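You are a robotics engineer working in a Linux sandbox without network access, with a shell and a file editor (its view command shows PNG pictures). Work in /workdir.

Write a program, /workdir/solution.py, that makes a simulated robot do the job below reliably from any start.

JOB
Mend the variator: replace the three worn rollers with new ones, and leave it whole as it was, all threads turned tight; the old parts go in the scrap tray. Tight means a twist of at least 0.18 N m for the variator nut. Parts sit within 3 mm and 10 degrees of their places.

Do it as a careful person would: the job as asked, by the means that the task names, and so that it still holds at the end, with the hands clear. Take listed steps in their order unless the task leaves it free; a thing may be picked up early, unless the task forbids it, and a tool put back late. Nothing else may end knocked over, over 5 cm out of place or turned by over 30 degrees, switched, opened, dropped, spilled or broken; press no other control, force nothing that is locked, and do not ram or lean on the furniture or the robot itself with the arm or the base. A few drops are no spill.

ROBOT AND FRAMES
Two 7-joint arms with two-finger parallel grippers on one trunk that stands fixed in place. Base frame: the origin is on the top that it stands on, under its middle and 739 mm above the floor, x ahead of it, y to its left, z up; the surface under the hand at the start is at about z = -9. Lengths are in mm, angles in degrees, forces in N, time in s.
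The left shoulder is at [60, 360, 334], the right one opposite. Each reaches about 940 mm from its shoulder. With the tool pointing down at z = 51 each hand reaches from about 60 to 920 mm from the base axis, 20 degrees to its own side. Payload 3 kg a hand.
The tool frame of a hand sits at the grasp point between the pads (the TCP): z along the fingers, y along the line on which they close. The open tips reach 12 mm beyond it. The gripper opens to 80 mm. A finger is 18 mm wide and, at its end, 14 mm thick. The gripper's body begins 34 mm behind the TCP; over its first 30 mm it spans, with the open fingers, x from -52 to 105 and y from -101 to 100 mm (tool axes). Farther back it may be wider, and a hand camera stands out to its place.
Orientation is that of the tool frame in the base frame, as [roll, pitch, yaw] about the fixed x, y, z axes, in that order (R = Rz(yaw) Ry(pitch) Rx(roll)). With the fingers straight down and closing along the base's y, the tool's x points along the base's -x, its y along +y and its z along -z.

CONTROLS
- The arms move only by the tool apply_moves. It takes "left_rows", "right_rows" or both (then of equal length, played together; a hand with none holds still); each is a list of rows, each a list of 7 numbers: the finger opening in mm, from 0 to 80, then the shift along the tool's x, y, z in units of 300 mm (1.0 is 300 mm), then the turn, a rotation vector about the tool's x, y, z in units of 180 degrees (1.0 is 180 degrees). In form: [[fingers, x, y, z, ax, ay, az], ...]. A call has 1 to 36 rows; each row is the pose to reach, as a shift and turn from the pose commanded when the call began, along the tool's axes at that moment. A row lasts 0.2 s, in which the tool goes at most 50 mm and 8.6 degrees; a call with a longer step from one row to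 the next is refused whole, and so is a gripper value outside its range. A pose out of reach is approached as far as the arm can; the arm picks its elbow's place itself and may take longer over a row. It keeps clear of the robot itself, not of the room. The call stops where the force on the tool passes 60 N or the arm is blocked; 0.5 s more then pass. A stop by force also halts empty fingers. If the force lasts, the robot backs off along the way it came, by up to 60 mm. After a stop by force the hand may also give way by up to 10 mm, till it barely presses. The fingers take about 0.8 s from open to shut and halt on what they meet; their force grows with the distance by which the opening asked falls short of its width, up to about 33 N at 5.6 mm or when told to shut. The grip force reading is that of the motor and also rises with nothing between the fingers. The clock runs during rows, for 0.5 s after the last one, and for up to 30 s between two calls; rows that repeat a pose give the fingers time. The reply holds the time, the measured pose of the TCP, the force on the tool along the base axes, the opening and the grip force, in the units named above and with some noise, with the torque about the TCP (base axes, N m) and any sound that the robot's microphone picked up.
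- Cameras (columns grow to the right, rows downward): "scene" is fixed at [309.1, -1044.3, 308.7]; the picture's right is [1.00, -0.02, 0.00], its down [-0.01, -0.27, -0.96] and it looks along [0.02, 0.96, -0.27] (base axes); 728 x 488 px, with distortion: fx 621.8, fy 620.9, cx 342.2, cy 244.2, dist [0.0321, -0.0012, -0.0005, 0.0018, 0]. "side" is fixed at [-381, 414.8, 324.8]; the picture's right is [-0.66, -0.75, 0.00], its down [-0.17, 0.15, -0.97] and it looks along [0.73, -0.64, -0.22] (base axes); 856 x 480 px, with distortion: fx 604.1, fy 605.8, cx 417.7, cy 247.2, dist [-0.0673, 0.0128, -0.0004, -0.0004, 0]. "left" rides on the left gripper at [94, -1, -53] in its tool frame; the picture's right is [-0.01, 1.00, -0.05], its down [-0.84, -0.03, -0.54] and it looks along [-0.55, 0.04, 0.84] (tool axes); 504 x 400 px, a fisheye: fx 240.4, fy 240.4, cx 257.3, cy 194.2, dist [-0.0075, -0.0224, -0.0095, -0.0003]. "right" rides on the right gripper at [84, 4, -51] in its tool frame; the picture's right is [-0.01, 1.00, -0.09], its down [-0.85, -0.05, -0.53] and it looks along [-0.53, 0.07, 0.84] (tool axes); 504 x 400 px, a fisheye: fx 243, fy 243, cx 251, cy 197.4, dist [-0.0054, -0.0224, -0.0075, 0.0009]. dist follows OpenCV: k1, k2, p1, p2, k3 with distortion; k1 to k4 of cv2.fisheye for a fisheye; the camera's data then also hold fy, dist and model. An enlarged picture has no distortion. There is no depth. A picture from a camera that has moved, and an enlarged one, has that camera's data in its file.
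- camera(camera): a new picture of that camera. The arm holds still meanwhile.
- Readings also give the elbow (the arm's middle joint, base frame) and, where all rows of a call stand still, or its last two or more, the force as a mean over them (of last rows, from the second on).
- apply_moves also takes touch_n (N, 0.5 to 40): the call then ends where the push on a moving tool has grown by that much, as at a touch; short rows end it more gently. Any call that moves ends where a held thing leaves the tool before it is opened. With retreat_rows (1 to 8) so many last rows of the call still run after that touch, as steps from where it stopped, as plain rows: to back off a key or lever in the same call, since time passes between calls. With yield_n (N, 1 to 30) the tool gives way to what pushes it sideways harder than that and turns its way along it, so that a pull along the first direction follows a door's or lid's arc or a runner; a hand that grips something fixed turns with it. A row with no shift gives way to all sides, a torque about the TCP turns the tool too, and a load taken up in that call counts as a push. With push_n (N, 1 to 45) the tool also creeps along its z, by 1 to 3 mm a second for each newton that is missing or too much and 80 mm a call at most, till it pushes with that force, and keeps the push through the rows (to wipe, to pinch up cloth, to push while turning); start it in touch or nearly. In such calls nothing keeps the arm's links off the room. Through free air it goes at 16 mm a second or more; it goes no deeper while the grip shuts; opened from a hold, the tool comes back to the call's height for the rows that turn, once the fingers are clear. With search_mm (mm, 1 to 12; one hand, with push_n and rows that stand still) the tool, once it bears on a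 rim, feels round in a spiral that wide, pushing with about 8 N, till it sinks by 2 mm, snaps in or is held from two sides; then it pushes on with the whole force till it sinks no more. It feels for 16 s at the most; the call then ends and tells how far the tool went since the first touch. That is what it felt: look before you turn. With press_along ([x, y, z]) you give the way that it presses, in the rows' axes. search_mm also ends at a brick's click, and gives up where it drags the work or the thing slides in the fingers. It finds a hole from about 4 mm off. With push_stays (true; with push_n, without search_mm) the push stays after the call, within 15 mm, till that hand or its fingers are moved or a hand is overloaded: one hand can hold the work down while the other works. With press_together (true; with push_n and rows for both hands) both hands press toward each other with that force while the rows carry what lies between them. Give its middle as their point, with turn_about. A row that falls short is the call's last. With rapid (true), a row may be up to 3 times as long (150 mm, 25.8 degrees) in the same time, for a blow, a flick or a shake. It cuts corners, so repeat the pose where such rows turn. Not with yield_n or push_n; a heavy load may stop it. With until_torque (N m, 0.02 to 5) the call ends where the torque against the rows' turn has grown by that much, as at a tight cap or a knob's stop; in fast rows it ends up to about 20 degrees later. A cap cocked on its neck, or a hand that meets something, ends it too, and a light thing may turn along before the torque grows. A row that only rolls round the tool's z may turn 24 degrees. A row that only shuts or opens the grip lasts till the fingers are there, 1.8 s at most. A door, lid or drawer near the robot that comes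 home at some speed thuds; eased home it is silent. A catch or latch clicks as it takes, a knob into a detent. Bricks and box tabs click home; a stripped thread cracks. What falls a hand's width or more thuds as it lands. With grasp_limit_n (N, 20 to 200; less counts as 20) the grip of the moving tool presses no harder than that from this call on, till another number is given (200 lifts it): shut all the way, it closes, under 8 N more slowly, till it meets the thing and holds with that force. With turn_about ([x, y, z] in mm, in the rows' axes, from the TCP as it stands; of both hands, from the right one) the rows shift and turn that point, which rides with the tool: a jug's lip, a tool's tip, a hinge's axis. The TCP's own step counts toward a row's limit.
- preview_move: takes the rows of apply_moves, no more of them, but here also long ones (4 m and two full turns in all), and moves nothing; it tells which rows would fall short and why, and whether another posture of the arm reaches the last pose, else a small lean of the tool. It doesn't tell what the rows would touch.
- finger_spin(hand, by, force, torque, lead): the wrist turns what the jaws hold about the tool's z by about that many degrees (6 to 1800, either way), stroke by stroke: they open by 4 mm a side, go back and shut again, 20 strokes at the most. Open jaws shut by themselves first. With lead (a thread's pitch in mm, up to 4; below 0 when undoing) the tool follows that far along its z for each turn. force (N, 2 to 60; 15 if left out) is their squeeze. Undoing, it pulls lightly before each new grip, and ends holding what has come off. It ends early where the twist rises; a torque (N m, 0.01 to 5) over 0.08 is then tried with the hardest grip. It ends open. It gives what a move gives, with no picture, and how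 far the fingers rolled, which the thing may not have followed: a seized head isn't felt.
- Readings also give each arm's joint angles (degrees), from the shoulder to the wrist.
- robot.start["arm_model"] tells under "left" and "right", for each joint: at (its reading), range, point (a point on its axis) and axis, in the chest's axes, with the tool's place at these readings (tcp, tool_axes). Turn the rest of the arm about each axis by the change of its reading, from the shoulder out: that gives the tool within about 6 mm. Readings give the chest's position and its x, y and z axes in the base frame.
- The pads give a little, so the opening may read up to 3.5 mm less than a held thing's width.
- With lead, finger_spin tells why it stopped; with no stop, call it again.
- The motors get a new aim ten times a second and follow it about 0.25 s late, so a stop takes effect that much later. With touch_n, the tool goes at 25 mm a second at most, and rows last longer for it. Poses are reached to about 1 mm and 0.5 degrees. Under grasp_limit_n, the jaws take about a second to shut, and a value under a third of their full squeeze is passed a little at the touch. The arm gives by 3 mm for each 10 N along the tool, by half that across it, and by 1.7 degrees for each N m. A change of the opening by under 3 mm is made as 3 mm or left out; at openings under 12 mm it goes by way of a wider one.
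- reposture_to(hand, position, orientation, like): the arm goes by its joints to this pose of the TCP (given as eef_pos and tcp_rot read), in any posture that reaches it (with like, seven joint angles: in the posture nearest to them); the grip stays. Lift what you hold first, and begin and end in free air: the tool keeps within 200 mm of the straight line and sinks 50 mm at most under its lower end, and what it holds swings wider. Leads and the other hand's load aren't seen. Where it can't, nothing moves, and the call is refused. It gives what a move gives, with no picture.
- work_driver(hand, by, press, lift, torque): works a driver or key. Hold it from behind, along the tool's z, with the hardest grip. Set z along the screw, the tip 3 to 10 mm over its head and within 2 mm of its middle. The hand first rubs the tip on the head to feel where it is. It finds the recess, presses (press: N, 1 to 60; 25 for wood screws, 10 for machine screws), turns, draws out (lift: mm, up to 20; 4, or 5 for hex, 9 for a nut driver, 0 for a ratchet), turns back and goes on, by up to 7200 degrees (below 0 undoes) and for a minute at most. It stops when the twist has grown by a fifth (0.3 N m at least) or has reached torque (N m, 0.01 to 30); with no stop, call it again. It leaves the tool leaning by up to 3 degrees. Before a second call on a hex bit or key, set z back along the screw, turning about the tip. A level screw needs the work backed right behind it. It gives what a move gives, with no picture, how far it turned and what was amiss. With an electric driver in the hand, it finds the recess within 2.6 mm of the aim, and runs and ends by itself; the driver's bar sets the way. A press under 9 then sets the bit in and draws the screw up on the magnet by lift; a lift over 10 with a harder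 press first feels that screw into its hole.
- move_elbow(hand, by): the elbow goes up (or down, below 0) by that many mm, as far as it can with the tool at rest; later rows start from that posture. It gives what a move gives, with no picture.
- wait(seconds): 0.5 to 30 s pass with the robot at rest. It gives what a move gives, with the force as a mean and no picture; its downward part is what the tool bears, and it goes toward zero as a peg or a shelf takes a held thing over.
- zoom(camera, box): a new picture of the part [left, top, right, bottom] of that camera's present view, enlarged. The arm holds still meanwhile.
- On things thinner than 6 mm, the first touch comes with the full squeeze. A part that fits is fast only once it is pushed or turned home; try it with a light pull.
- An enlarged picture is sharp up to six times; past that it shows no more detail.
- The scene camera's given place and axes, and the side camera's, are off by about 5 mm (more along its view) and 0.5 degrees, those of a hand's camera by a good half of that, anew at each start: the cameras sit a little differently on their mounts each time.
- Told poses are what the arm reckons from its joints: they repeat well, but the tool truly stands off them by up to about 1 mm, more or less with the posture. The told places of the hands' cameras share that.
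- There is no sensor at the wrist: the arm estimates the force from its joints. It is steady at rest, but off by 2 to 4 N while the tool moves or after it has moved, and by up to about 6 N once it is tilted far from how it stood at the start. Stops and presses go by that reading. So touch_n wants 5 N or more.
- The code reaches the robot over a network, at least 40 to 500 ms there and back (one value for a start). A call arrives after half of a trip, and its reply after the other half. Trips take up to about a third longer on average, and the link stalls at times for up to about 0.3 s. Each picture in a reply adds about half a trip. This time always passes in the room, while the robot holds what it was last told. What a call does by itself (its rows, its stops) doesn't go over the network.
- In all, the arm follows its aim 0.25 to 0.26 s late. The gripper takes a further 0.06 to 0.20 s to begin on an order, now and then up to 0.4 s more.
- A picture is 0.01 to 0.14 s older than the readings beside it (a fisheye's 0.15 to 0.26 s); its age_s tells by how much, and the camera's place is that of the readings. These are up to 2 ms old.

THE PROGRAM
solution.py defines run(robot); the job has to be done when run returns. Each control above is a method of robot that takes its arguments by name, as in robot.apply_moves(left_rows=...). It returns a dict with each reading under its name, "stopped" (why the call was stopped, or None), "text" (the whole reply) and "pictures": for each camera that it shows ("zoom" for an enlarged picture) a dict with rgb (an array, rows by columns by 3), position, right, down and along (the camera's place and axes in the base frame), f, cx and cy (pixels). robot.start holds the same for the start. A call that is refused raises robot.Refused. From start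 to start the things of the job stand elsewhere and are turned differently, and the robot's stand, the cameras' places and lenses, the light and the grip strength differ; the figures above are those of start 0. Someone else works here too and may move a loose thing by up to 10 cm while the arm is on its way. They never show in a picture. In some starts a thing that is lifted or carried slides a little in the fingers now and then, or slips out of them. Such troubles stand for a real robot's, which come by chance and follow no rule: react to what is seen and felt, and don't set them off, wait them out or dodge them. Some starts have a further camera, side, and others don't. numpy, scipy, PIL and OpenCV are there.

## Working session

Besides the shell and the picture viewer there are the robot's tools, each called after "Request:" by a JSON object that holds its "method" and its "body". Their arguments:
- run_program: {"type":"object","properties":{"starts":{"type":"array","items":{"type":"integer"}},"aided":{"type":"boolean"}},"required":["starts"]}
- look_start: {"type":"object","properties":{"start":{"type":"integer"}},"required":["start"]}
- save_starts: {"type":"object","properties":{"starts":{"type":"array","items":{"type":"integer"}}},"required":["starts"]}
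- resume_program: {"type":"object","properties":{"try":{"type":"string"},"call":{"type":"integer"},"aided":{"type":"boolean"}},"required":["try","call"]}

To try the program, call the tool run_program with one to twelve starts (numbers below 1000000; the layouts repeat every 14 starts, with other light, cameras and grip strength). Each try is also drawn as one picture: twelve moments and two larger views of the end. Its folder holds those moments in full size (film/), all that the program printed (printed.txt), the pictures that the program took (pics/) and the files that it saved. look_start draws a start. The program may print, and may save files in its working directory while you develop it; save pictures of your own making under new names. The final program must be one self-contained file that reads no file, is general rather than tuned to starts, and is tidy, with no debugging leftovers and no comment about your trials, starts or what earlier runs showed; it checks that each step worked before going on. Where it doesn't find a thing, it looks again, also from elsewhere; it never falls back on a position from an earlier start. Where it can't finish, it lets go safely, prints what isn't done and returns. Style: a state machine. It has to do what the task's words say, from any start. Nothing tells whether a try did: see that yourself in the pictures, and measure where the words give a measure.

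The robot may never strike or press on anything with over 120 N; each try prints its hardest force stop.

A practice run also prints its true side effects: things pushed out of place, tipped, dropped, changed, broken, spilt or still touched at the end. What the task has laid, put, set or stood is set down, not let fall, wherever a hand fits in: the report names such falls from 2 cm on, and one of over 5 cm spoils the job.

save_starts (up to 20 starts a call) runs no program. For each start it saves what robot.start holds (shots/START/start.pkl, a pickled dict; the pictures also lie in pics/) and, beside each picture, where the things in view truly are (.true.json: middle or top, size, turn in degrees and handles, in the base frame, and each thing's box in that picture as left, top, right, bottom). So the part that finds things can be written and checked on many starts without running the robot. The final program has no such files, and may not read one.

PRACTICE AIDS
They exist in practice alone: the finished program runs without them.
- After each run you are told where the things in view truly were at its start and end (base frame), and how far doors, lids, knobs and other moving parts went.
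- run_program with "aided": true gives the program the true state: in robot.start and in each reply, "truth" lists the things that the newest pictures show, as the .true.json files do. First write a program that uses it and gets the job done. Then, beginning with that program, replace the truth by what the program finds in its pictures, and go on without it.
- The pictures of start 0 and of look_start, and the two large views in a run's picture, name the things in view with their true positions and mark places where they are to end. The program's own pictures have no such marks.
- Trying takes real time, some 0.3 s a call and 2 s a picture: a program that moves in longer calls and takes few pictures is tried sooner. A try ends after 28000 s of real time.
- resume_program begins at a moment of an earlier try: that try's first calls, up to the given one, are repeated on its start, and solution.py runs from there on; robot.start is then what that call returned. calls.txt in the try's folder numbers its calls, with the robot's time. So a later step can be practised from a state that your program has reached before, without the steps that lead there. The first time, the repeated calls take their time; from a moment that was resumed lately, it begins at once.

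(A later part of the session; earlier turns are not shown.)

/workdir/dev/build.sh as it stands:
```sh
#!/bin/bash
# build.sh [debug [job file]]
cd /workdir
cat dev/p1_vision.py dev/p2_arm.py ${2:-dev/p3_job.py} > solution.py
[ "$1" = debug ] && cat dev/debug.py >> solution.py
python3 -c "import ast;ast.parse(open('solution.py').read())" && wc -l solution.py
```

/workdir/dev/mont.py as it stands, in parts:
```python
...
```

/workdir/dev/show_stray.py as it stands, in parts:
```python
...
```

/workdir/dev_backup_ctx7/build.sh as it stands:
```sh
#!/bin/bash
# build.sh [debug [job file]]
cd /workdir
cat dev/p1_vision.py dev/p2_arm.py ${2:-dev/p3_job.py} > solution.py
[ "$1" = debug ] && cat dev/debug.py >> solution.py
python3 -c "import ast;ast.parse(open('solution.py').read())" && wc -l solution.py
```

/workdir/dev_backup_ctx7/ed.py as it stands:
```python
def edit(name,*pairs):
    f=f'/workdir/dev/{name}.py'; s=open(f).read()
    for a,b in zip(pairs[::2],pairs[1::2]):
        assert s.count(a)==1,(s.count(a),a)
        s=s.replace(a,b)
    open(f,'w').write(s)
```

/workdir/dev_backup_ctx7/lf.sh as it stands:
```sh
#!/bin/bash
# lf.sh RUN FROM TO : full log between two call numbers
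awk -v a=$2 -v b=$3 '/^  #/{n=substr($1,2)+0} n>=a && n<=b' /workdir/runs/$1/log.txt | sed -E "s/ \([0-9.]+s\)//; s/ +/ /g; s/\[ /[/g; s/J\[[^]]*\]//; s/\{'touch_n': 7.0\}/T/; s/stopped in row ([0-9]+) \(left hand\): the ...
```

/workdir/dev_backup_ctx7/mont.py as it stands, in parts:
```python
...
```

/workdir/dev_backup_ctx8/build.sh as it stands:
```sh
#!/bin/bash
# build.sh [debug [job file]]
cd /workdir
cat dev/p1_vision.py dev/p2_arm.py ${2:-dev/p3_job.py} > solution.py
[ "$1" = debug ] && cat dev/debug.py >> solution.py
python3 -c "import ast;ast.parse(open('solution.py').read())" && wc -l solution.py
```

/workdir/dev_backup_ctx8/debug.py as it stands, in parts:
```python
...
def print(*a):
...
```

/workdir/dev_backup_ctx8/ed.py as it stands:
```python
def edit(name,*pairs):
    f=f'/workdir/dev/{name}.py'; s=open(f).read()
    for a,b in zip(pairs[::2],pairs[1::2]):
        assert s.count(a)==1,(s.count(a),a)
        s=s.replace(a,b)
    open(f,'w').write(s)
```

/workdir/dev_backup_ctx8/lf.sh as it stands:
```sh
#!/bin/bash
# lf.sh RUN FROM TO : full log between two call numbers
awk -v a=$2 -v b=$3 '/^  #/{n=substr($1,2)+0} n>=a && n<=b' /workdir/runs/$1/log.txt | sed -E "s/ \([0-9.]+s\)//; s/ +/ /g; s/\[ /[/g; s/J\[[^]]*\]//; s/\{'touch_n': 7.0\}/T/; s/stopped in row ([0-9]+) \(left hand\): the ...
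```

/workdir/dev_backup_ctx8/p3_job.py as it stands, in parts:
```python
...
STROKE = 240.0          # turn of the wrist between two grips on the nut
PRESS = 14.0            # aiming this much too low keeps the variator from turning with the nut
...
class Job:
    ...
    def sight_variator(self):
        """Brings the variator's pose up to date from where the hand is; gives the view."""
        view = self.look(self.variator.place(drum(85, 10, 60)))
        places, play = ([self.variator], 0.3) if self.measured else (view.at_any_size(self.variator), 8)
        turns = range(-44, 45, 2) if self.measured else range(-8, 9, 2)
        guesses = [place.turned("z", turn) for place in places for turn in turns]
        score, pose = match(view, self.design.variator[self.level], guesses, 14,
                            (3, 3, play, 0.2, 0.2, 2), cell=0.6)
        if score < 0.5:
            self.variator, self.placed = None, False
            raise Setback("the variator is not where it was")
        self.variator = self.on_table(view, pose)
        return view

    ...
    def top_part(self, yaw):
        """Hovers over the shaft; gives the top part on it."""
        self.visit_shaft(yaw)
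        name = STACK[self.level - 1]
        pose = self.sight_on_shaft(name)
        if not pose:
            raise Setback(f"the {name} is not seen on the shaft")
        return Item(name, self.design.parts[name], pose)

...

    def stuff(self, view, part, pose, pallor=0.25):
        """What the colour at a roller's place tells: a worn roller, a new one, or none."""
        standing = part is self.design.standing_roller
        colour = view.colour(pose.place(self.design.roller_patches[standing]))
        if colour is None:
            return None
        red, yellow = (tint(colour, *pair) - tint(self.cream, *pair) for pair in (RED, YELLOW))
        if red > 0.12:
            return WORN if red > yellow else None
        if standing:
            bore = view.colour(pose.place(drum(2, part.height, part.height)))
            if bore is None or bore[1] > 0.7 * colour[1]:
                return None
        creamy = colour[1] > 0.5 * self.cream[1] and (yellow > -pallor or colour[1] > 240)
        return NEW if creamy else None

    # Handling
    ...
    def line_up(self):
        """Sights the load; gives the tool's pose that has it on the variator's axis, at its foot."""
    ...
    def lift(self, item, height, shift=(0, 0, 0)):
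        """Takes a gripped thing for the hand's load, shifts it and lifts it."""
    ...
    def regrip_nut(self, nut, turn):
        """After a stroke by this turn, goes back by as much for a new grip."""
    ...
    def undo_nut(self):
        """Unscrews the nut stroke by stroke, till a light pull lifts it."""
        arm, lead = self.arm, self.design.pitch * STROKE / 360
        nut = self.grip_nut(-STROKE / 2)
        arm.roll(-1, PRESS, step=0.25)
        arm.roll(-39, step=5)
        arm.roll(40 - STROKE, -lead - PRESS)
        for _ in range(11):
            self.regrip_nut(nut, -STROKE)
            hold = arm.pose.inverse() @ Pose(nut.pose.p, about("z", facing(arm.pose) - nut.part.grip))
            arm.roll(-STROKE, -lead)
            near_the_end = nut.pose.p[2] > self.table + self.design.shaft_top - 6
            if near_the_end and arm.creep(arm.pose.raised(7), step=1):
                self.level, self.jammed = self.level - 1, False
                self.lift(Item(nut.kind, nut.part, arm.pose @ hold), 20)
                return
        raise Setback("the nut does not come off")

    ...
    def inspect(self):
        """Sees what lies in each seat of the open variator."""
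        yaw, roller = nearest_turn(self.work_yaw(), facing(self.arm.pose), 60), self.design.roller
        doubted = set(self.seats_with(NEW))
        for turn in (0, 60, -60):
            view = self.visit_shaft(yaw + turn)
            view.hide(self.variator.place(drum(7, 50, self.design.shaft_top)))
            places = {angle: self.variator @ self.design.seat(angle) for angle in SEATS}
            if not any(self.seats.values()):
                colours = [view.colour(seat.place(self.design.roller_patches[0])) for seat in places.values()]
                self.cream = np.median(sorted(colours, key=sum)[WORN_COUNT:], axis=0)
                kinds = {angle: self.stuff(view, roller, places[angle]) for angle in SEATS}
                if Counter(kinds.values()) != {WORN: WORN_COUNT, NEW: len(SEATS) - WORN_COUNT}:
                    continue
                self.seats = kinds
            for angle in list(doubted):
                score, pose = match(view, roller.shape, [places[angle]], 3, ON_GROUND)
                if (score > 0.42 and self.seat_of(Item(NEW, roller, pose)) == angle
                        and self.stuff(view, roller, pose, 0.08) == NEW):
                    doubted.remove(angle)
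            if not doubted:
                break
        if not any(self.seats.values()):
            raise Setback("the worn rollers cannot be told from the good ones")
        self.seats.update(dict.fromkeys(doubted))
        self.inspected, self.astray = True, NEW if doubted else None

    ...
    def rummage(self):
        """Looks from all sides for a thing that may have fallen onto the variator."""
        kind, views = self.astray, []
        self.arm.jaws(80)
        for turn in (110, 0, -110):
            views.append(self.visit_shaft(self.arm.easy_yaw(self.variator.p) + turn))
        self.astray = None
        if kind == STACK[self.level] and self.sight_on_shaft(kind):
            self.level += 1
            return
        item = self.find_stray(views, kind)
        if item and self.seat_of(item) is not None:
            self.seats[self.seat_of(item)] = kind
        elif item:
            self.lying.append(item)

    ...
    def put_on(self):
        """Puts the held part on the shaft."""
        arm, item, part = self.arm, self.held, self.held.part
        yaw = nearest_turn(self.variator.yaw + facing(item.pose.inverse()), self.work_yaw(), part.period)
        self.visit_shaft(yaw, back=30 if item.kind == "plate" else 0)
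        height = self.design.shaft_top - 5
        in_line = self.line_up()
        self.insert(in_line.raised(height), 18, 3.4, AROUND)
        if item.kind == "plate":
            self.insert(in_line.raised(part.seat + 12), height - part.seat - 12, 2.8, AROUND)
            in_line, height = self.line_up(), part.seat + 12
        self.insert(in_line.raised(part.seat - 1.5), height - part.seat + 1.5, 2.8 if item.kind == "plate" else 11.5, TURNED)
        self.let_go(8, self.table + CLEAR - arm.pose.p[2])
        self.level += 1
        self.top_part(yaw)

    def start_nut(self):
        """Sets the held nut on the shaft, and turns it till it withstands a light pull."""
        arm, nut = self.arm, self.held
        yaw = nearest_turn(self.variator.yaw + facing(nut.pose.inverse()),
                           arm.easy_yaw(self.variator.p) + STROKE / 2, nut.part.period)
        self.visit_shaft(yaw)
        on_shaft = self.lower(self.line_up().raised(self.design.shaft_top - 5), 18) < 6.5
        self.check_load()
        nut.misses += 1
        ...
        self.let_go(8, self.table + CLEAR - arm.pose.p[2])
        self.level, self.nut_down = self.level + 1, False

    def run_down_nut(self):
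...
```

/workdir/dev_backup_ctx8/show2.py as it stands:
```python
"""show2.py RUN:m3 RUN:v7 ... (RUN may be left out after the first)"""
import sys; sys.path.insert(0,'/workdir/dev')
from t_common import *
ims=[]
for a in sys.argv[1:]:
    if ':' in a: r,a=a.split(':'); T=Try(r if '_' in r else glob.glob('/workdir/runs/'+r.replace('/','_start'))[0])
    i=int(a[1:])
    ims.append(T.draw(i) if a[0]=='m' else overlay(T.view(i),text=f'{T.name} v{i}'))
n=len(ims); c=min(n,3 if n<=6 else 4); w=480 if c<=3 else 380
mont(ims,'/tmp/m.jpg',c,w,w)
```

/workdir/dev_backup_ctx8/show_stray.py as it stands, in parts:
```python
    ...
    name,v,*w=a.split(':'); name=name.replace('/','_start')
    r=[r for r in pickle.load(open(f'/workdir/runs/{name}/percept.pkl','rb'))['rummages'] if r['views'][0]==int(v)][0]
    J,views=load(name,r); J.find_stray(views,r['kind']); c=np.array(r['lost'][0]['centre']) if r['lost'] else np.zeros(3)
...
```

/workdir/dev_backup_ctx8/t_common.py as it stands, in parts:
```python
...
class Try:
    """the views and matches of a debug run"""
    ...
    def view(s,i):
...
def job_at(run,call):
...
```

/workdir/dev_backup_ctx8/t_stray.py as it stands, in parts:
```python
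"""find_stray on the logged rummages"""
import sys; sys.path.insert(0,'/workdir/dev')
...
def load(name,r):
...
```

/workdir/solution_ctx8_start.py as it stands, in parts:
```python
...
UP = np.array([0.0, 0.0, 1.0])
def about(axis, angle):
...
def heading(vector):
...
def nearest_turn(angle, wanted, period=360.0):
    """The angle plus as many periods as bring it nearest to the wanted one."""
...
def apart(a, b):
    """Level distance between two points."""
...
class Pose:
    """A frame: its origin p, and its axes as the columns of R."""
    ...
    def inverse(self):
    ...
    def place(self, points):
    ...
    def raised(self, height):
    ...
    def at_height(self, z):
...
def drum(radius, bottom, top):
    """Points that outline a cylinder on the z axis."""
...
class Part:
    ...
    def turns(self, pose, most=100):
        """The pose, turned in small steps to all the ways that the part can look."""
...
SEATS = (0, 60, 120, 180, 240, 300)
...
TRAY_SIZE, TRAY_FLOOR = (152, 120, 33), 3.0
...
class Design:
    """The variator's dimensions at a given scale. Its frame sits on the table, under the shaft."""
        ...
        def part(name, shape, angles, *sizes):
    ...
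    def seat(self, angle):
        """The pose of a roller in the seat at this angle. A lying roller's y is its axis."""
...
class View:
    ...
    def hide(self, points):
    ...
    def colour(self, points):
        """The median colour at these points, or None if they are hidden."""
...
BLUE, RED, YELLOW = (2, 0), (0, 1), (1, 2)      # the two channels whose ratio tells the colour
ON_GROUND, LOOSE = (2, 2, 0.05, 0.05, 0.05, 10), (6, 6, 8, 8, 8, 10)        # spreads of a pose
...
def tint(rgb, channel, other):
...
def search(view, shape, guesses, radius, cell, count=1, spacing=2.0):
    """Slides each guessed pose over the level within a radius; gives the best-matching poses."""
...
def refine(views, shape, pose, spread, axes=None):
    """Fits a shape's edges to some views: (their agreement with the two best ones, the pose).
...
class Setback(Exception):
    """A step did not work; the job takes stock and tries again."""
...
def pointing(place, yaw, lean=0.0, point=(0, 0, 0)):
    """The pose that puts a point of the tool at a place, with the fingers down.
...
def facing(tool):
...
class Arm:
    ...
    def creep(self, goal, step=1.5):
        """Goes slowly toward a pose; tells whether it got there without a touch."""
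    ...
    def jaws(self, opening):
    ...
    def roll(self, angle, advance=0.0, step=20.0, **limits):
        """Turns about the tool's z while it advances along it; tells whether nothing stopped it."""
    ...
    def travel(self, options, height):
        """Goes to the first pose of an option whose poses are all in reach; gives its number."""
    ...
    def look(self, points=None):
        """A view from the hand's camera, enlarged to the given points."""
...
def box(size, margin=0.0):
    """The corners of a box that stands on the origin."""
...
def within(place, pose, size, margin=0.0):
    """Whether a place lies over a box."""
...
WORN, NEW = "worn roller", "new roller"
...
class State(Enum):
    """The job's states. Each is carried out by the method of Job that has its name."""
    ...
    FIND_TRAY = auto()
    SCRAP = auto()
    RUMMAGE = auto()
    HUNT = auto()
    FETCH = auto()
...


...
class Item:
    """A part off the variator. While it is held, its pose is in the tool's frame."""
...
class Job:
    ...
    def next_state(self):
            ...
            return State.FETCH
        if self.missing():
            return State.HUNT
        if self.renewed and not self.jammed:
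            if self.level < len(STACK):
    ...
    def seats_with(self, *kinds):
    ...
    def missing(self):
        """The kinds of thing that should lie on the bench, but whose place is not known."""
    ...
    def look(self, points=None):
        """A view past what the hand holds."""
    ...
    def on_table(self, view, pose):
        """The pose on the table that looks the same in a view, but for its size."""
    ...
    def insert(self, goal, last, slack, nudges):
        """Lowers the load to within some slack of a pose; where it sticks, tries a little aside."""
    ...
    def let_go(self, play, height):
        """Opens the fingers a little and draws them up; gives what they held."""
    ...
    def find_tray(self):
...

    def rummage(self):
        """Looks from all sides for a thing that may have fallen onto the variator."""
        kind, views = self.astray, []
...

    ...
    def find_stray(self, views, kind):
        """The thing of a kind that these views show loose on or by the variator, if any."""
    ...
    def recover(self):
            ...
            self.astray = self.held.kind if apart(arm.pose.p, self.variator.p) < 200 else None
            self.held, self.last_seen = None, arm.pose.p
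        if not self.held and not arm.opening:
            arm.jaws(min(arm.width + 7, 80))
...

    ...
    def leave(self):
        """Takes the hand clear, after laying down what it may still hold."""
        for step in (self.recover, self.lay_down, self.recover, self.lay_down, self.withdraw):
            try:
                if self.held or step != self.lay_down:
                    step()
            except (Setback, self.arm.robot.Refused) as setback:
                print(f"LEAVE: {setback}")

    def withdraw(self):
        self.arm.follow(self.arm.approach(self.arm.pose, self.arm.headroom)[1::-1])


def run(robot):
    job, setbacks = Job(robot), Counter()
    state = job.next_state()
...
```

```bash
cd /workdir && cat > dev/t_plate.py <<'E'
import sys; sys.path.insert(0,'/workdir/dev')
from t_common import *
for d in sorted(sum([glob.glob(f'/workdir/runs/{r}*') for r in sys.argv[1:]],[])):
    if not os.path.exists(d+'/percept.pkl'): continue
    T=Try(d); out=[]; var=None
    for j,m in enumerate(T.matches):
        if m['who'].startswith('sight_variator'): var=Pose(*m['pose'])
        if m['who'].startswith('sight_load') and m['shape']['extent']>40:
            v=T.views[m['view']]; tool=Pose(*v['tool']); p=Pose(*m['pose']); r=tool.inverse()@p
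            g=Pose(*m['guesses'][len(m['guesses'])//6])
            tr=[t['yaw'] for t in v['truth'] if t['name']=='ramp plate']
            out.append(f"m{j} s{m['score']:.2f} {r.p.round(1)} dyaw {nearest_turn(p.yaw-g.yaw,0,120):.1f} err {nearest_turn(p.yaw-tr[0],0,60) if tr else 99:.1f} tilt {p.tilt:.1f}")
    if out: print(T.name,' | '.join(out))
E
python3 dev/t_plate.py 024 026 029 030
```

```text
024_start0 m69 s0.69 [ 0.6  0.1 19.1] dyaw -0.1 err 0.7 tilt 0.6 | m70 s0.52 [ 0.6  0.1 19.2] dyaw -0.1 err 0.4 tilt 0.0
024_start10 m69 s0.68 [ 0.3 -0.  18.5] dyaw -0.1 err 0.2 tilt 0.6 | m70 s0.58 [ 0.4 -0.  18.5] dyaw 0.0 err -0.6 tilt 0.1
024_start13 m73 s0.70 [ 0.1  0.1 18.3] dyaw -0.0 err -0.1 tilt 0.3 | m74 s0.58 [ 0.   0.1 18.3] dyaw 0.0 err -0.3 tilt 0.3
024_start3 m74 s0.76 [ 0.6 -0.  18.8] dyaw 0.1 err 0.5 tilt 0.6 | m75 s0.61 [ 0.7 -0.1 18.8] dyaw -0.1 err 0.2 tilt 0.2
024_start4 m71 s0.70 [-0.1  0.1 18.7] dyaw -0.2 err -0.3 tilt 0.5 | m72 s0.58 [-0.   0.  18.7] dyaw 0.0 err 0.0 tilt 0.4
024_start9 m71 s0.64 [ 0.4 -0.  19.3] dyaw 0.4 err 0.9 tilt 0.7 | m72 s0.47 [ 0.6  0.1 19.2] dyaw -0.0 err 0.8 tilt 0.1
026_start100 m73 s0.76 [ 0.7  0.  19. ] dyaw 0.1 err -0.2 tilt 0.4 | m74 s0.63 [ 0.7 -0.  18.9] dyaw -0.0 err -0.2 tilt 0.3
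026_start101 m73 s0.78 [ 0.1 -0.2 18.2] dyaw -0.0 err -0.2 tilt 0.7 | m74 s0.66 [ 0.  -0.2 18.3] dyaw -0.0 err -0.3 tilt 0.3
026_start102 m71 s0.71 [ 0.1 -0.  23.4] dyaw -0.4 err -0.7 tilt 0.6 | m72 s0.60 [ 0.1 -0.  23.3] dyaw 0.1 err -0.2 tilt 0.3
026_start103 m77 s0.67 [ 0.2  0.1 19.1] dyaw -0.1 err -0.3 tilt 0.3 | m78 s0.56 [ 0.2  0.  19.1] dyaw -0.0 err -0.3 tilt 0.1
026_start104 m71 s0.74 [ 0.3 -0.  18.1] dyaw -0.0 err 0.7 tilt 0.3 | m72 s0.58 [ 0.3 -0.  18.1] dyaw -0.1 err 0.4 tilt 0.1
026_start105 m75 s0.72 [-0.  -0.  17.6] dyaw 0.1 err -0.3 tilt 0.3 | m76 s0.54 [-0.1 -0.1 17.7] dyaw -0.0 err 0.3 tilt 0.3
026_start106 m77 s0.72 [ 0.3 -0.  18.1] dyaw -0.1 err -0.9 tilt 0.7 | m78 s0.59 [ 0.2 -0.  18.1] dyaw -0.0 err -0.9 tilt 0.1
026_start107 m93 s0.72 [ 0.2  0.1 18.9] dyaw -0.0 err 0.2 tilt 0.1 | m94 s0.63 [ 0.1  0.1 18.9] dyaw 0.0 err 0.3 tilt 0.3
026_start109 m75 s0.64 [-0.4 -0.1 18.3] dyaw -0.2 err 0.0 tilt 0.5 | m76 s0.52 [-0.6 -0.1 18.5] dyaw 0.1 err 0.2 tilt 0.6
026_start110 m193 s0.80 [ 0.5 -0.2 18.2] dyaw -0.1 err -0.1 tilt 0.3 | m194 s0.65 [ 0.4 -0.2 18.3] dyaw -0.1 err -0.1 tilt 0.4
026_start99 m69 s0.72 [ 0.2  0.1 17.9] dyaw -0.1 err 0.0 tilt 0.6 | m70 s0.58 [ 0.2 -0.  17.9] dyaw 0.0 err 0.2 tilt 0.1
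029_start114 m95 s0.73 [ 0.3 -0.1 18.4] dyaw 0.1 err -0.2 tilt 0.1 | m96 s0.59 [ 0.3 -0.1 18.4] dyaw -0.1 err 0.3 tilt 0.1
030_start115 m119 s0.71 [-0.3 -0.2 18.6] dyaw 0.1 err 0.7 tilt 0.6 | m120 s0.58 [ 0.2 -0.2 18.3] dyaw -6.2 err -5.6 tilt 1.0 | m122 s0.69 [-0.  -0.3 18.4] dyaw 6.2 err -0.0 tilt 0.2 | m123 s0.56 [-0.1 -0.2 18.4] dyaw -0.4 err -0.3 tilt 0.3
030_start122 m108 s0.73 [ 0.3 -0.2 19. ] dyaw -0.1 err -0.2 tilt 0.8 | m109 s0.60 [ 0.3 -0.3 19. ] dyaw -0.0 err -0.2 tilt 0.1
```

```bash
cd /workdir && python3 dev/show_stray.py 030/119:113 030/122:74 030/123:44 030/122:69:t 029/114:60 030/122:69:f
```

```text
(no output)
```

View /tmp/m.jpg

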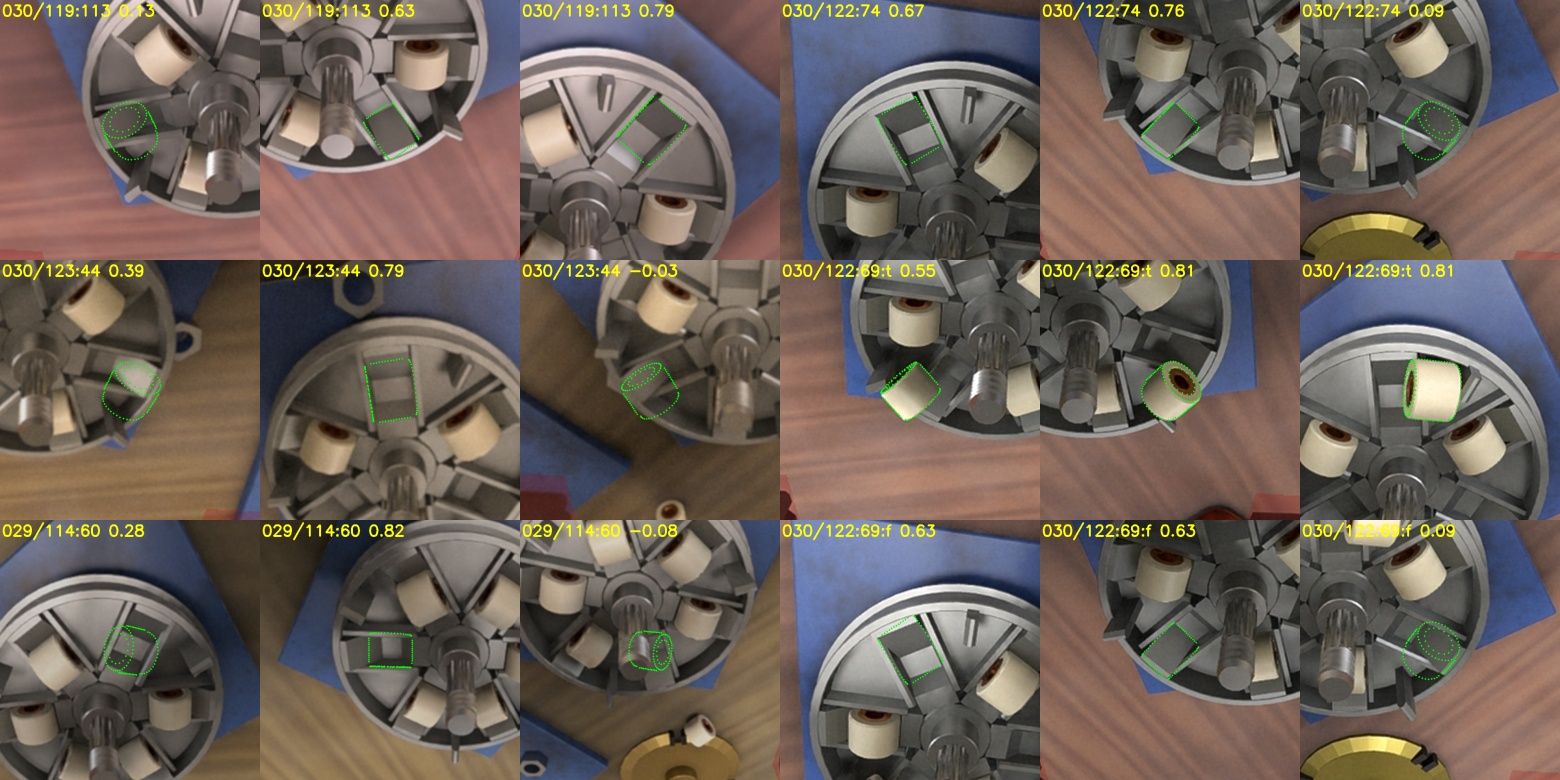

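```bash
cd /workdir && cat > /tmp/t.py <<'E'
import sys; sys.path.insert(0,'/workdir/dev')
from t_stray import *
for a in "030/119:113 030/122:74 030/123:44 030/122:69 029/114:60".split():
    name,v=a.split(':'); name=name.replace('/','_start')
    r=[r for r in pickle.load(open(f'/workdir/runs/{name}/percept.pkl','rb'))['rummages'] if r['views'][0]==int(v)][0]
    J,views=load(name,r); J.find_stray(views,r['kind'])
    def col(V,it):
        c=V.colour(it.pose.place(J.design.roller_patches[it.part is J.design.standing_roller]))
        return None if c is None else (round(float(tint(c,*YELLOW)-tint(J.cream,*YELLOW)),2),round(float(c[1]/J.cream[1]),2))
    for s,it in sorted(J.fits,key=lambda f:-f[0])[:3]:
        print(a,round(s,2),[col(V,it) for V in views])
    for ang in J.seats_with(NEW)[:3]:
        it=Item(NEW,J.design.roller,J.variator@J.design.seat(ang)); print('    seated',[col(V,it) for V in views])
E
python3 /tmp/t.py
```

```text
030/119:113 0.72 [(-0.07, 0.59), (-0.07, 0.67), (-0.09, 0.72)]
030/119:113 0.71 [(-0.07, 0.59), (-0.07, 0.66), (-0.09, 0.71)]
030/119:113 0.65 [(-0.11, 0.94), (-0.07, 0.46), (-0.08, 0.63)]
    seated [(-0.02, 1.24), (-0.01, 1.18), (-0.02, 1.44)]
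    seated [(0.02, 0.94), (0.03, 1.01), (0.02, 0.88)]
    seated [(-0.01, 1.38), (-0.0, 1.21), (-0.01, 1.07)]
030/122:74 0.7 [(-0.14, 0.92), (-0.11, 0.81), (-0.1, 0.62)]
030/122:74 0.67 [(-0.14, 0.92), (-0.11, 0.81), (-0.1, 0.62)]
030/122:74 0.64 [(-0.15, 0.92), (-0.11, 0.81), (-0.11, 0.63)]
    seated [(0.0, 0.98), (0.02, 1.1), (-0.01, 1.35)]
    seated [(-0.02, 1.19), (-0.01, 1.26), (-0.01, 1.33)]
    seated [(0.01, 1.1), (0.0, 1.06), (-0.1, 0.77)]
030/123:44 0.58 [(-0.13, 0.52), (-0.13, 0.71), (-0.11, 0.56)]
030/123:44 0.52 [(-0.12, 0.67), (-0.12, 0.73), (-0.11, 0.62)]
030/123:44 0.52 [(-0.13, 0.61), (-0.11, 0.67), (-0.09, 0.36)]
    seated [(0.0, 1.01), (-0.05, 0.66), (-0.02, 1.15)]
    seated [(-0.04, 1.16), (-0.02, 1.19), (-0.01, 1.28)]
    seated [(-0.01, 1.08), (0.02, 0.96), (-0.06, 0.67)]
030/122:69 0.81 [(-0.0, 1.26), (0.01, 1.15), (-0.03, 1.78)]
030/122:69 0.81 [(-0.0, 1.26), (0.01, 1.15), (-0.03, 1.78)]
030/122:69 0.81 [(-0.0, 1.26), (0.01, 1.15), (-0.03, 1.78)]
    seated [(0.01, 1.24), (0.03, 0.94), (-0.01, 1.39)]
    seated [(-0.03, 1.43), (-0.01, 1.13), (-0.01, 1.38)]
    seated [(-0.02, 1.39), (0.03, 0.92), (-0.09, 0.77)]
029/114:60 0.55 [(-0.06, 0.56), (-0.07, 0.57), (-0.05, 0.57)]
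029/114:60 0.55 [(-0.08, 0.55), (-0.07, 0.6), (-0.05, 0.59)]
029/114:60 0.51 [(-0.06, 0.67), (-0.05, 0.36), (-0.03, 0.56)]
    seated [(-0.01, 1.3), (0.02, 1.23), (0.03, 1.0)]
    seated [(0.03, 0.96), (0.02, 1.04), (0.01, 1.17)]
    seated [(0.06, 0.71), (0.02, 1.05), (0.0, 1.41)]
```

```bash
cd /workdir && cat > dev/t_cream.py <<'E'
import sys; sys.path.insert(0,'/workdir/dev')
from t_common import *
for d in sorted(sum([glob.glob(f'/workdir/runs/{r}*') for r in sys.argv[1:]],[])):
    T=Try(d); N=[];E=[];W=[]
    for j,m in enumerate(T.matches):
        if not m['who'].startswith('sight_variator<visit_shaft'): continue
        try: J=job_at(T.name,T.views[m['view']]['call'])
        except Exception as e: break
        if J.level or J.cream is None or J.held: continue
        V=T.view(m['view']); D=Design(J.design.scale); var=J.on_table(V,Pose(*m['pose']))
        V.hide(var.place(drum(7,50,D.shaft_top)))
        for a in SEATS:
            seat=var@D.seat(a); c=V.colour(seat.place(D.roller_patches[0]))
            if c is None: continue
            near=[(t['name'],np.linalg.norm(t['centre']-seat.p-UP*9.5)) for t in T.views[m['view']]['truth'] if 'roller' in t['name'] and np.linalg.norm(t['centre']-seat.p-UP*9.5)<22]
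            y=float(tint(c,*YELLOW)-tint(J.cream,*YELLOW)); b=float(np.log(c[1]/J.cream[1]))
            if not near: E.append((y+0.15*min(b,0),y,np.exp(b),c[1]))
            elif near[0][0]=='cream roller' and near[0][1]<3.5: N.append((y+0.15*min(b,0),y,np.exp(b),c[1]))
    if N: print(T.name,len(N),np.array(min(N)),len(E),np.array(max(E)) if E else '')
E
python3 dev/t_cream.py 026 029 030
```

```text
026_start100 18 [ -0.03  -0.     0.85 144.68] 3 [-0.21 -0.07  0.4  67.96]
026_start101 18 [ -0.06  -0.06   1.35 253.87] 3 [-0.2  -0.08  0.46 85.84]
026_start102 18 [ -0.05   0.     0.73 105.78] 3 [-0.18 -0.07  0.48 69.44]
026_start103 18 [ -0.04  -0.04   1.47 250.15] 3 [-0.22 -0.08  0.4  68.14]
026_start104 18 [ -0.06  -0.06   1.25 227.07] 3 [-0.2  -0.09  0.48 87.72]
026_start105 22 [ -0.05  -0.05   1.6  220.43] 5 [-0.19 -0.11  0.57 78.21]
026_start106 18 [ -0.02  -0.02   1.24 222.43] 3 [-0.21 -0.07  0.38 68.15]
026_start107 23 [ -0.08  -0.08   1.36 211.02] 4 [-0.21 -0.13  0.57 88.01]
026_start108 24 [ -0.06  -0.06   1.73 225.08] 3 [-0.16 -0.09  0.64 82.85]
026_start109 26 [ -0.12  -0.12   1.49 254.97] 7 [ -0.14  -0.08   0.69 117.42]
026_start110 18 [ -0.02  -0.02   1.27 162.48] 3 [ -0.13  -0.13   1.03 132.5 ]
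026_start99 18 [ -0.07  -0.07   1.64 237.84] 3 [-0.19 -0.1   0.55 79.45]
029_start111 93 [ -0.03  -0.02   0.92 105.09] 54 [-0.14 -0.1   0.72 82.76]
029_start113 21 [ -0.04  -0.04   1.18 139.27] 6 [-0.17 -0.08  0.55 65.28]
029_start114 51 [ -0.01  -0.01   1.35 187.08] 12 [-0.13 -0.04  0.54 75.66]
030_start111 102 [ -0.1  -0.1   1.5 156.4] 75 [-0.18 -0.13  0.73 75.94]
030_start115 18 [ -0.13  -0.13   1.23 254.85] 3 [ -0.22  -0.11   0.49 100.94]
030_start118 67 [ -0.13  -0.13   1.28 254.7 ] 72 [ -0.15  -0.09   0.7  139.71]
030_start119 111 [ -0.03  -0.03   1.21 171.88] 93 [ -0.1   -0.1    0.95 135.73]
030_start121 66 [ -0.12  -0.12   1.   226.52] 51 [ -0.13  -0.05   0.62 140.78]
030_start122 50 [ -0.03  -0.03   1.3  176.04] 30 [-0.18 -0.11  0.63 85.2 ]
030_start123 151 [ -0.06  -0.06   1.61 233.65] 68 [-0.16 -0.09  0.66 95.37]
```

```bash
cd /workdir
python3 - <<'E'
import sys; sys.path.insert(0,'dev')
from ed import edit
edit('p3_job',
# colour in the dish
'''    def stuff(self, view, part, pose, pallor=0.25):
        """What the colour at a roller's place tells: a worn roller, a new one, or none."""
''','''    def stuff(self, view, part, pose):
        """What the colour at a roller's place tells: a worn roller, a new one, or none.

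        Within the variator, cream has to be told from bare metal.
        """
''',
'''        creamy = colour[1] > 0.5 * self.cream[1] and (yellow > -pallor or colour[1] > 240)
        return NEW if creamy else None
''','''        light = math.log((colour[1] + 1) / self.cream[1])
        inside = apart(pose.p, self.variator.p) < 55
        creamy = yellow + 0.15 * light > -0.09 if inside else yellow > -0.25
        return NEW if light > -0.7 and creamy or colour[1] > 225 else None
''',
'self.stuff(view, roller, pose, 0.08) == NEW','self.stuff(view, roller, pose) == NEW',
# plate astray
'''        if score < 0.5:
            self.variator, self.placed = None, False
            raise Setback("the variator is not where it was")
        self.variator = self.on_table(view, pose)''','''        if score < (0.25 if self.astray == "plate" else 0.5):
            self.variator, self.placed = None, False
            raise Setback("the variator is not where it was")
        self.variator = self.on_table(view, pose)''',
'''        if not pose:
            raise Setback(f"the {name} is not seen on the shaft")''','''        if not pose:
            self.level, self.astray = self.level - 1, name
            raise Setback(f"the {name} is not seen on the shaft")''',
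# undo nut
'''        arm.roll(-1, PRESS, step=0.25)
        arm.roll(-39, step=5)
        arm.roll(40 - STROKE, -lead - PRESS)
        for _ in range(11):
            self.regrip_nut(nut, -STROKE)
            hold = arm.pose.inverse() @ Pose(nut.pose.p, about("z", facing(arm.pose) - nut.part.grip))
            arm.roll(-STROKE, -lead)
            near_the_end = nut.pose.p[2] > self.table + self.design.shaft_top - 6
            if near_the_end and arm.creep(arm.pose.raised(7), step=1):
                self.level, self.jammed = self.level - 1, False
                self.lift(Item(nut.kind, nut.part, arm.pose @ hold), 20)
                return
''','''        for stroke in range(12):
            nut.pose.R = about("z", facing(arm.pose) - nut.part.grip)
            hold = arm.pose.inverse() @ nut.pose
            near_the_end = nut.pose.p[2] > self.table + self.design.shaft_top - 6
            if stroke or near_the_end:
                arm.roll(-STROKE, -lead)
            else:
                arm.roll(-1, PRESS, step=0.25)
                arm.roll(-39, step=5)
                arm.roll(40 - STROKE, -lead - PRESS)
            if near_the_end and arm.creep(arm.pose.raised(7), step=1):
                self.level, self.nut_down, self.jammed = self.level - 1, False, False
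                self.lift(Item(nut.kind, nut.part, arm.pose @ hold), 20)
                return
            self.regrip_nut(nut, -STROKE)
''',
'''        self.level, self.nut_down = self.level + 1, False
''','''        self.level += 1
''',
# plate: one sighting
'''            in_line, height = self.line_up(), part.seat + 12
''','''            height = part.seat + 12
''',
)
E
grep -n "nut_down" dev/p3_job.py; python3 dev/show2.py 030/121:v35 v36 v37 v40 v41 v51 v52 v53 v54
```

```text
214:        self.inspected = self.nut_down = self.jammed = self.tight = False
240:            return State.TIGHTEN if self.nut_down else State.RUN_DOWN_NUT
651:                self.level, self.nut_down, self.jammed = self.level - 1, False, False
971:        self.nut_down = True
991:        self.nut_down = self.top_part(facing(arm.pose)).pose.p[2] < self.table + nut.part.seat + 1.2
992:        self.tight, self.jammed = stiff and self.nut_down, stiff and not self.nut_down
```

View /tmp/m.jpg

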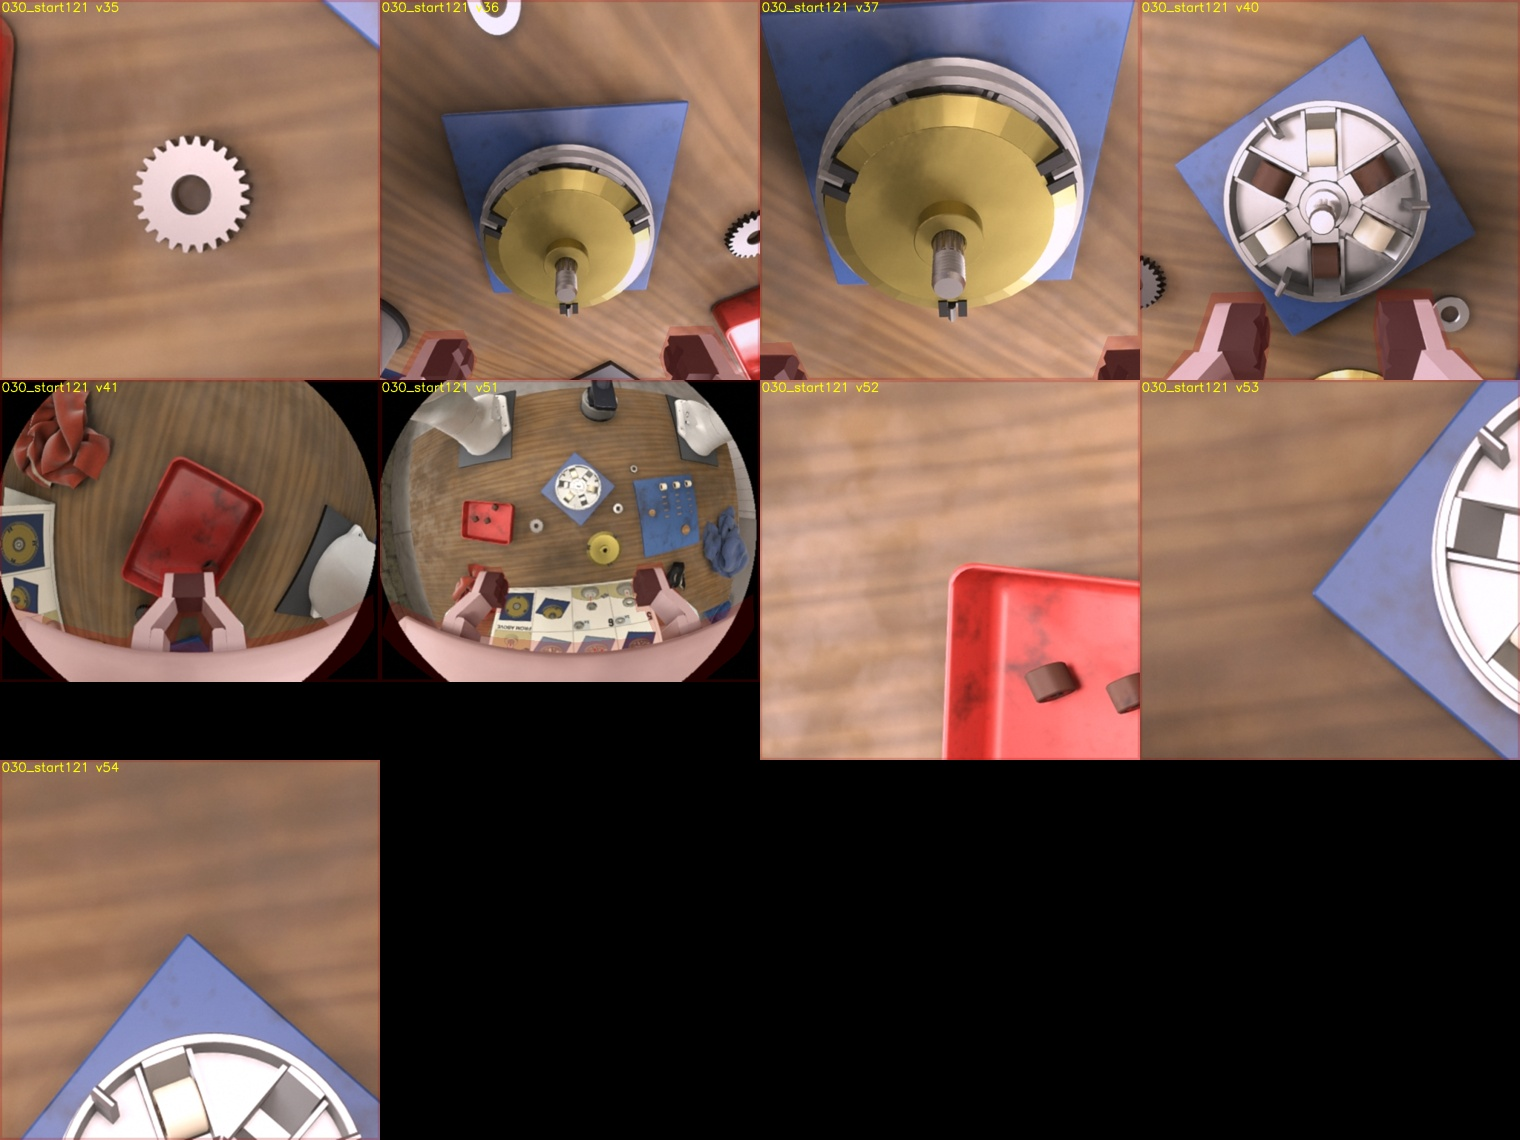

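```bash
cd /workdir && python3 - <<'E'
import sys; sys.path.insert(0,'dev')
from ed import edit
edit('p3_job',
'''    SCRAP = auto()
''','''    SCRAP = auto()
    COUNT_SCRAP = auto()
''',
'''        if self.missing():
            return State.HUNT
''','''        if WORN in self.missing() and not self.counted:
            return State.COUNT_SCRAP
        if self.missing():
            return State.HUNT
''',
'self.inspected = self.nut_down = self.jammed = self.tight = False','self.inspected = self.counted = self.nut_down = self.jammed = self.tight = False',
'''    def rummage(self):
''','''    def count_scrap(self):
        """Looks whether a lost roller has fallen into the scrap tray."""
        self.find_tray()
        arm, tray, places = self.arm, self.tray, []
        arm.jaws(80)
        arm.travel([[pointing(tray.p + UP * 260, heading(arm.shoulder - tray.p), 33, arm.mount.p)]], 0)
        view = self.look(tray.place(box(TRAY_SIZE)))
        floor = view.colour(tray.place(drum(35, 0, TRAY_FLOOR)))
        for part in (self.design.roller, self.design.standing_roller):
            guesses = part.turns(tray.raised(TRAY_FLOOR))
            for pose in search(view, part.shape, guesses, 90, 0.6, count=10, spacing=14):
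                score, pose = refine([view], part.shape, pose, LOOSE)
                colour = view.colour(pose.place(self.design.roller_patches[0]))
                print("  scrap", round(score, 2), pose.p, colour, floor)
                if (score > 0.5 and within(pose.p, tray, TRAY_SIZE) and colour is not None
                        and colour[0] < 0.75 * floor[0] and tint(colour, *RED) < tint(floor, *RED) - 0.15
                        and all(apart(pose.p - tray.p, place) > 13 for place in places)):
                    places.append(pose.p - tray.p)
        self.scrapped, self.counted = max(self.scrapped, places, key=len), True

    def rummage(self):
''',
'''            self.held, self.last_seen = None, arm.pose.p
''','''            self.held, self.last_seen, self.counted = None, arm.pose.p, False
''',
'''        """Takes the hand clear, after laying down what it may still hold."""
        for step in (self.recover, self.lay_down, self.recover, self.lay_down, self.withdraw):
            try:
                if self.held or step != self.lay_down:
                    step()
            except (Setback, self.arm.robot.Refused) as setback:
                print(f"LEAVE: {setback}")
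''','''        """Takes the hand clear, after laying down what it may still hold."""
        unloading = (self.lay_down, self.recover, self.lay_down, self.set_down)
        for step in (self.recover, *unloading, self.withdraw):
            try:
                if self.held or step in (self.recover, self.withdraw):
                    step()
            except (Setback, self.arm.robot.Refused) as setback:
                print(f"LEAVE: {setback}")

    def set_down(self):
        """Lowers the load where it is till something bears it, and lets go."""
        self.arm.creep(self.arm.pose.at_height(self.table), step=2)
        self.let_go(8, 55)
''')
E
cat dev/resume.py; dev/lf.sh 030_start121 300 318 120;  python3 - <<'E'
import pickle
for r in ('121','118','124','113','117','119'):
    print(r,sorted(pickle.load(open(f'/workdir/runs/030_start{r}/percept.pkl','rb'))['jobs'])[:45])
E
```

```text
"""resume.py RUN CALL [code] : debug build that starts from the job state saved at or before CALL"""
import sys,pickle,base64,subprocess,zlib
jobs=pickle.load(open(f'/workdir/runs/{sys.argv[1]}/percept.pkl','rb'))['jobs']
n=max(k for k in jobs if k<=int(sys.argv[2]))
subprocess.run(['/workdir/dev/build.sh','debug'])
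open('/workdir/solution.py','a').write(f"\n_RESUME = ({n}, {base64.b64encode(zlib.compress(zlib.decompress(jobs[n]),9))!r}, {' '.join(sys.argv[3:])!r})\n")
print('resume at call',n)
 #300 l repos0 [330. -159.4 189.6] y111.4 l25.2 w13.2 F[-0.7 -1.3 1.5] Mz-0.34  
 #302 a10 [329.7 -382.2 128.2] y111.4 l24.8 w13.2 F[-0.9 -1.1 2.2] Mz-0.34  
 #303 v50 m44 tray_score<scrap 0.95 at [334. -337.5 -28.2] off [-0.5 -1.4 -13.1] yaw 81.3 tilt 2.1
 #304 a6 [329.9 -383.4 66.1] y111.4 l24.9 w13.2 F[-3. -0.4 1.8] Mz-0.14  
 #305 a30 [330.2 -383. 27.9] y111.4 l25.2 w13.2 F[-2.1 -1.7 2.3] Mz-0.33  T STOP30
 #306 a2 [330.2 -383. 27.9] y111.4 l25.2 w20.0 F[-2.1 -1.4 1.8] Mz-0.32  
 #307 a5 [329.6 -382.5 77.6] y111.5 l25.2 w20.0 F[-1.3 -0.4 1. ] Mz-0.22  
HUNT
 #308 a2 [329.5 -382.5 77.4] y111.4 l25.2 w80.0 F[-1.4 -0.4 1.1] Mz-0.21  
 #309 a11 [328.8 -160.3 190.4] y111.4 l25.1 w80.0 F[-3.3 -2.2 0.5] Mz-0.21  
 #310 l repos0 [365.2 -94. 383.5] y-0.0 l33.1 w80.0 F[0.7 -2.2 1.4] Mz-0.19  
 #312 a3 [365.2 -94.2 383.3] y-0.1 l32.7 w80.0 F[0.8 -2.4 1.2] Mz-0.14  
 #314 v52 m45 glimpse<hunt 0.49 at [278. -412. -6.6] off [-2. 0.5 0. ] yaw 81.5 tilt 0.0
 #314 v52 m46 glimpse<hunt 0.26 at [279.7 -415. -6.6] off [-0.3 -2.4 -0. ] yaw 0.0 tilt 0.0
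 #315 v53 m47 glimpse<hunt 0.24 at [270.2 -157.8 -6.6] off [9.4 7.1 -0. ] yaw 51.3 tilt 0.0
 #315 v53 m48 glimpse<hunt 0.24 at [263.2 -163.3 -6.6] off [2.4 1.6 -0. ] yaw 0.0 tilt 0.0
 #316 v54 m49 glimpse<hunt 0.29 at [170.3 -78.2 -6.6] off [0.9 0.1 0. ] yaw 48.2 tilt 0.0
 #316 v54 m50 glimpse<hunt 0.14 at [170.7 -78.6 -6.6] off [1.3 -0.3 -0. ] yaw -0.0 tilt 0.0
 #317 v55 m51 glimpse<hunt 0.27 at [254.6 13.4 -6.6] off [1. 0.4 -0. ] yaw 47.0 tilt 0.0
 #317 v55 m52 glimpse<hunt 0.21 at [256.5 13.6 -6.6] off [3. 0.6 0. ] yaw 0.0 tilt 0.0
 #318 v56 m53 glimpse<hunt 0.51 at [602.5 -47.4 -6.6] off [-2.1 -5.1 -0. ] yaw -15.9 tilt 0.0
 #318 v56 m54 glimpse<hunt 0.37 at [607.2 -41.9 -6.6] off [2.6 0.4 -0. ] yaw -2.3 tilt 0.0
121 [0, 2, 7, 21, 49, 55, 109, 117, 128, 137, 149, 156, 167, 175, 187, 194, 206, 214, 219, 229, 239, 249, 256, 269, 277, 287, 297, 307, 363, 379, 391, 397, 462, 474, 505, 521, 533, 545, 551, 615, 627, 678, 694, 700, 766]
118 [0, 2, 7, 21, 47, 53, 109, 117, 128, 139, 147, 158, 169, 177, 188, 199, 206, 209, 219, 228, 240, 249, 259, 267, 333, 343, 408, 418, 444, 474, 541, 551, 577, 619, 684, 694, 760, 770, 825, 831, 893, 903, 941, 971, 1035]
124 [0, 2, 7, 31, 37, 94, 101, 112, 119, 130, 137, 151, 157, 163, 169, 173, 179, 183, 189, 193, 199, 203, 209, 213, 219, 223, 229, 233]
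113 [0, 2, 7, 31, 37, 97, 105, 116, 138, 144, 150, 156, 162, 168, 174, 180, 186]
117 [0, 2, 9, 22, 48, 54, 114, 122, 133, 153, 160, 166, 178, 198, 206, 212, 218, 224, 230, 236, 242, 248]
119 [0, 2, 7, 22, 48, 54, 108, 115, 126, 133, 144, 151, 162, 169, 172, 182, 190, 200, 211, 219, 230, 242, 251, 261, 268, 275, 281, 345, 355, 362, 375, 382, 393, 405, 413, 423, 425, 437, 439, 451, 453, 465, 467, 479, 481]
```

```bash
cd /workdir && python3 dev/resume.py 030_start118 267 "job.counted=False"
```

```text
1989 solution.py
resume at call 267
```

Request:
{"method": "resume_program", "body": {"try": "030_start118", "call": 267, "aided": true}}

```text
start 118: the program ran to its end; ended at 767 s after 245 calls; force stops 0; side effects: va worn2 was dropped, not set down; va nut was dropped, not set down; picture: runs/031_start118/film.png
truly, at the start (base frame, mm): variator pulley middle [221.0, -147.0, 38.0], turned -124.0 degrees; cream roller middle [231.0, 233.0, 10.0], turned -160.0 degrees; cream roller middle [243.0, 273.0, 10.0], turned -177.0 degrees; cream roller middle [254.0, 162.0, 10.0], turned 176.0 degrees; ramp plate middle [221.0, -147.0, 51.0], turned -124.0 degrees; starter gear middle [221.0, -147.0, 64.0], turned -124.0 degrees; thick washer middle [221.0, -147.0, 70.0], turned -124.0 degrees; variator nut middle [221.0, -147.0, 80.0], turned 135.0 degrees; scrap tray top [386.0, -321.0, -5.0], turned -85.0 degrees; variator leaflet middle [616.0, -42.0, 128.0], turned -89.0 degrees; scrap tray middle [386.0, -321.0, 9.0], turned -85.0 degrees; red towel middle [607.0, -418.0, 12.0], its own corners [[620.0, -418.0, -8.0], [499.0, -371.0, -5.0], [579.0, -489.0, -4.0], [678.0, -425.0, -8.0]], 20% lying open; black rag middle [522.0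, 231.0, 8.0], its own corners [[575.0, 275.0, 4.0], [529.0, 262.0, -8.0], [556.0, 240.0, 16.0], [569.0, 226.0, -8.0]], 23% lying open; blue roller board middle [334.0, 199.0, 1.0], turned -84.0 degrees
truly, at the end (base frame, mm): variator pulley middle [263.0, -83.0, 38.0], turned -123.0 degrees; cream roller middle [245.0, -110.0, 36.0], turned -123.0 degrees; cream roller middle [280.0, -57.0, 36.0], turned -124.0 degrees; cream roller middle [294.0, -85.0, 36.0], turned -3.0 degrees; cream roller middle [231.0, -81.0, 36.0], turned -3.0 degrees; cream roller middle [248.0, -55.0, 36.0], turned 117.0 degrees; cream roller middle [277.0, -111.0, 36.0], turned 117.0 degrees; ramp plate middle [263.0, -83.0, 51.0], turned -123.0 degrees; starter gear middle [262.0, -83.0, 64.0], turned 37.0 degrees; thick washer middle [287.0, 4.0, -6.0], turned -74.0 degrees; variator nut middle [190.0, 29.0, -4.0], turned -50.0 degrees; worn roller middle [394.0, -375.0, 5.0], turned 117.0 degrees; worn roller middle [384.0, -324.0, 5.0], turned 116.0 degrees; worn roller middle [371.0, -364.0, 5.0], turned 149.0 degrees; scrap tray top [386.0, -322.0, -5.0], turned -85.0 degrees; scrap tray middle [386.0, -322.0, 9.0], turned -85.0 degrees
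Not done: not back on the shaft: washer, nut; the nut is not tightened.
```

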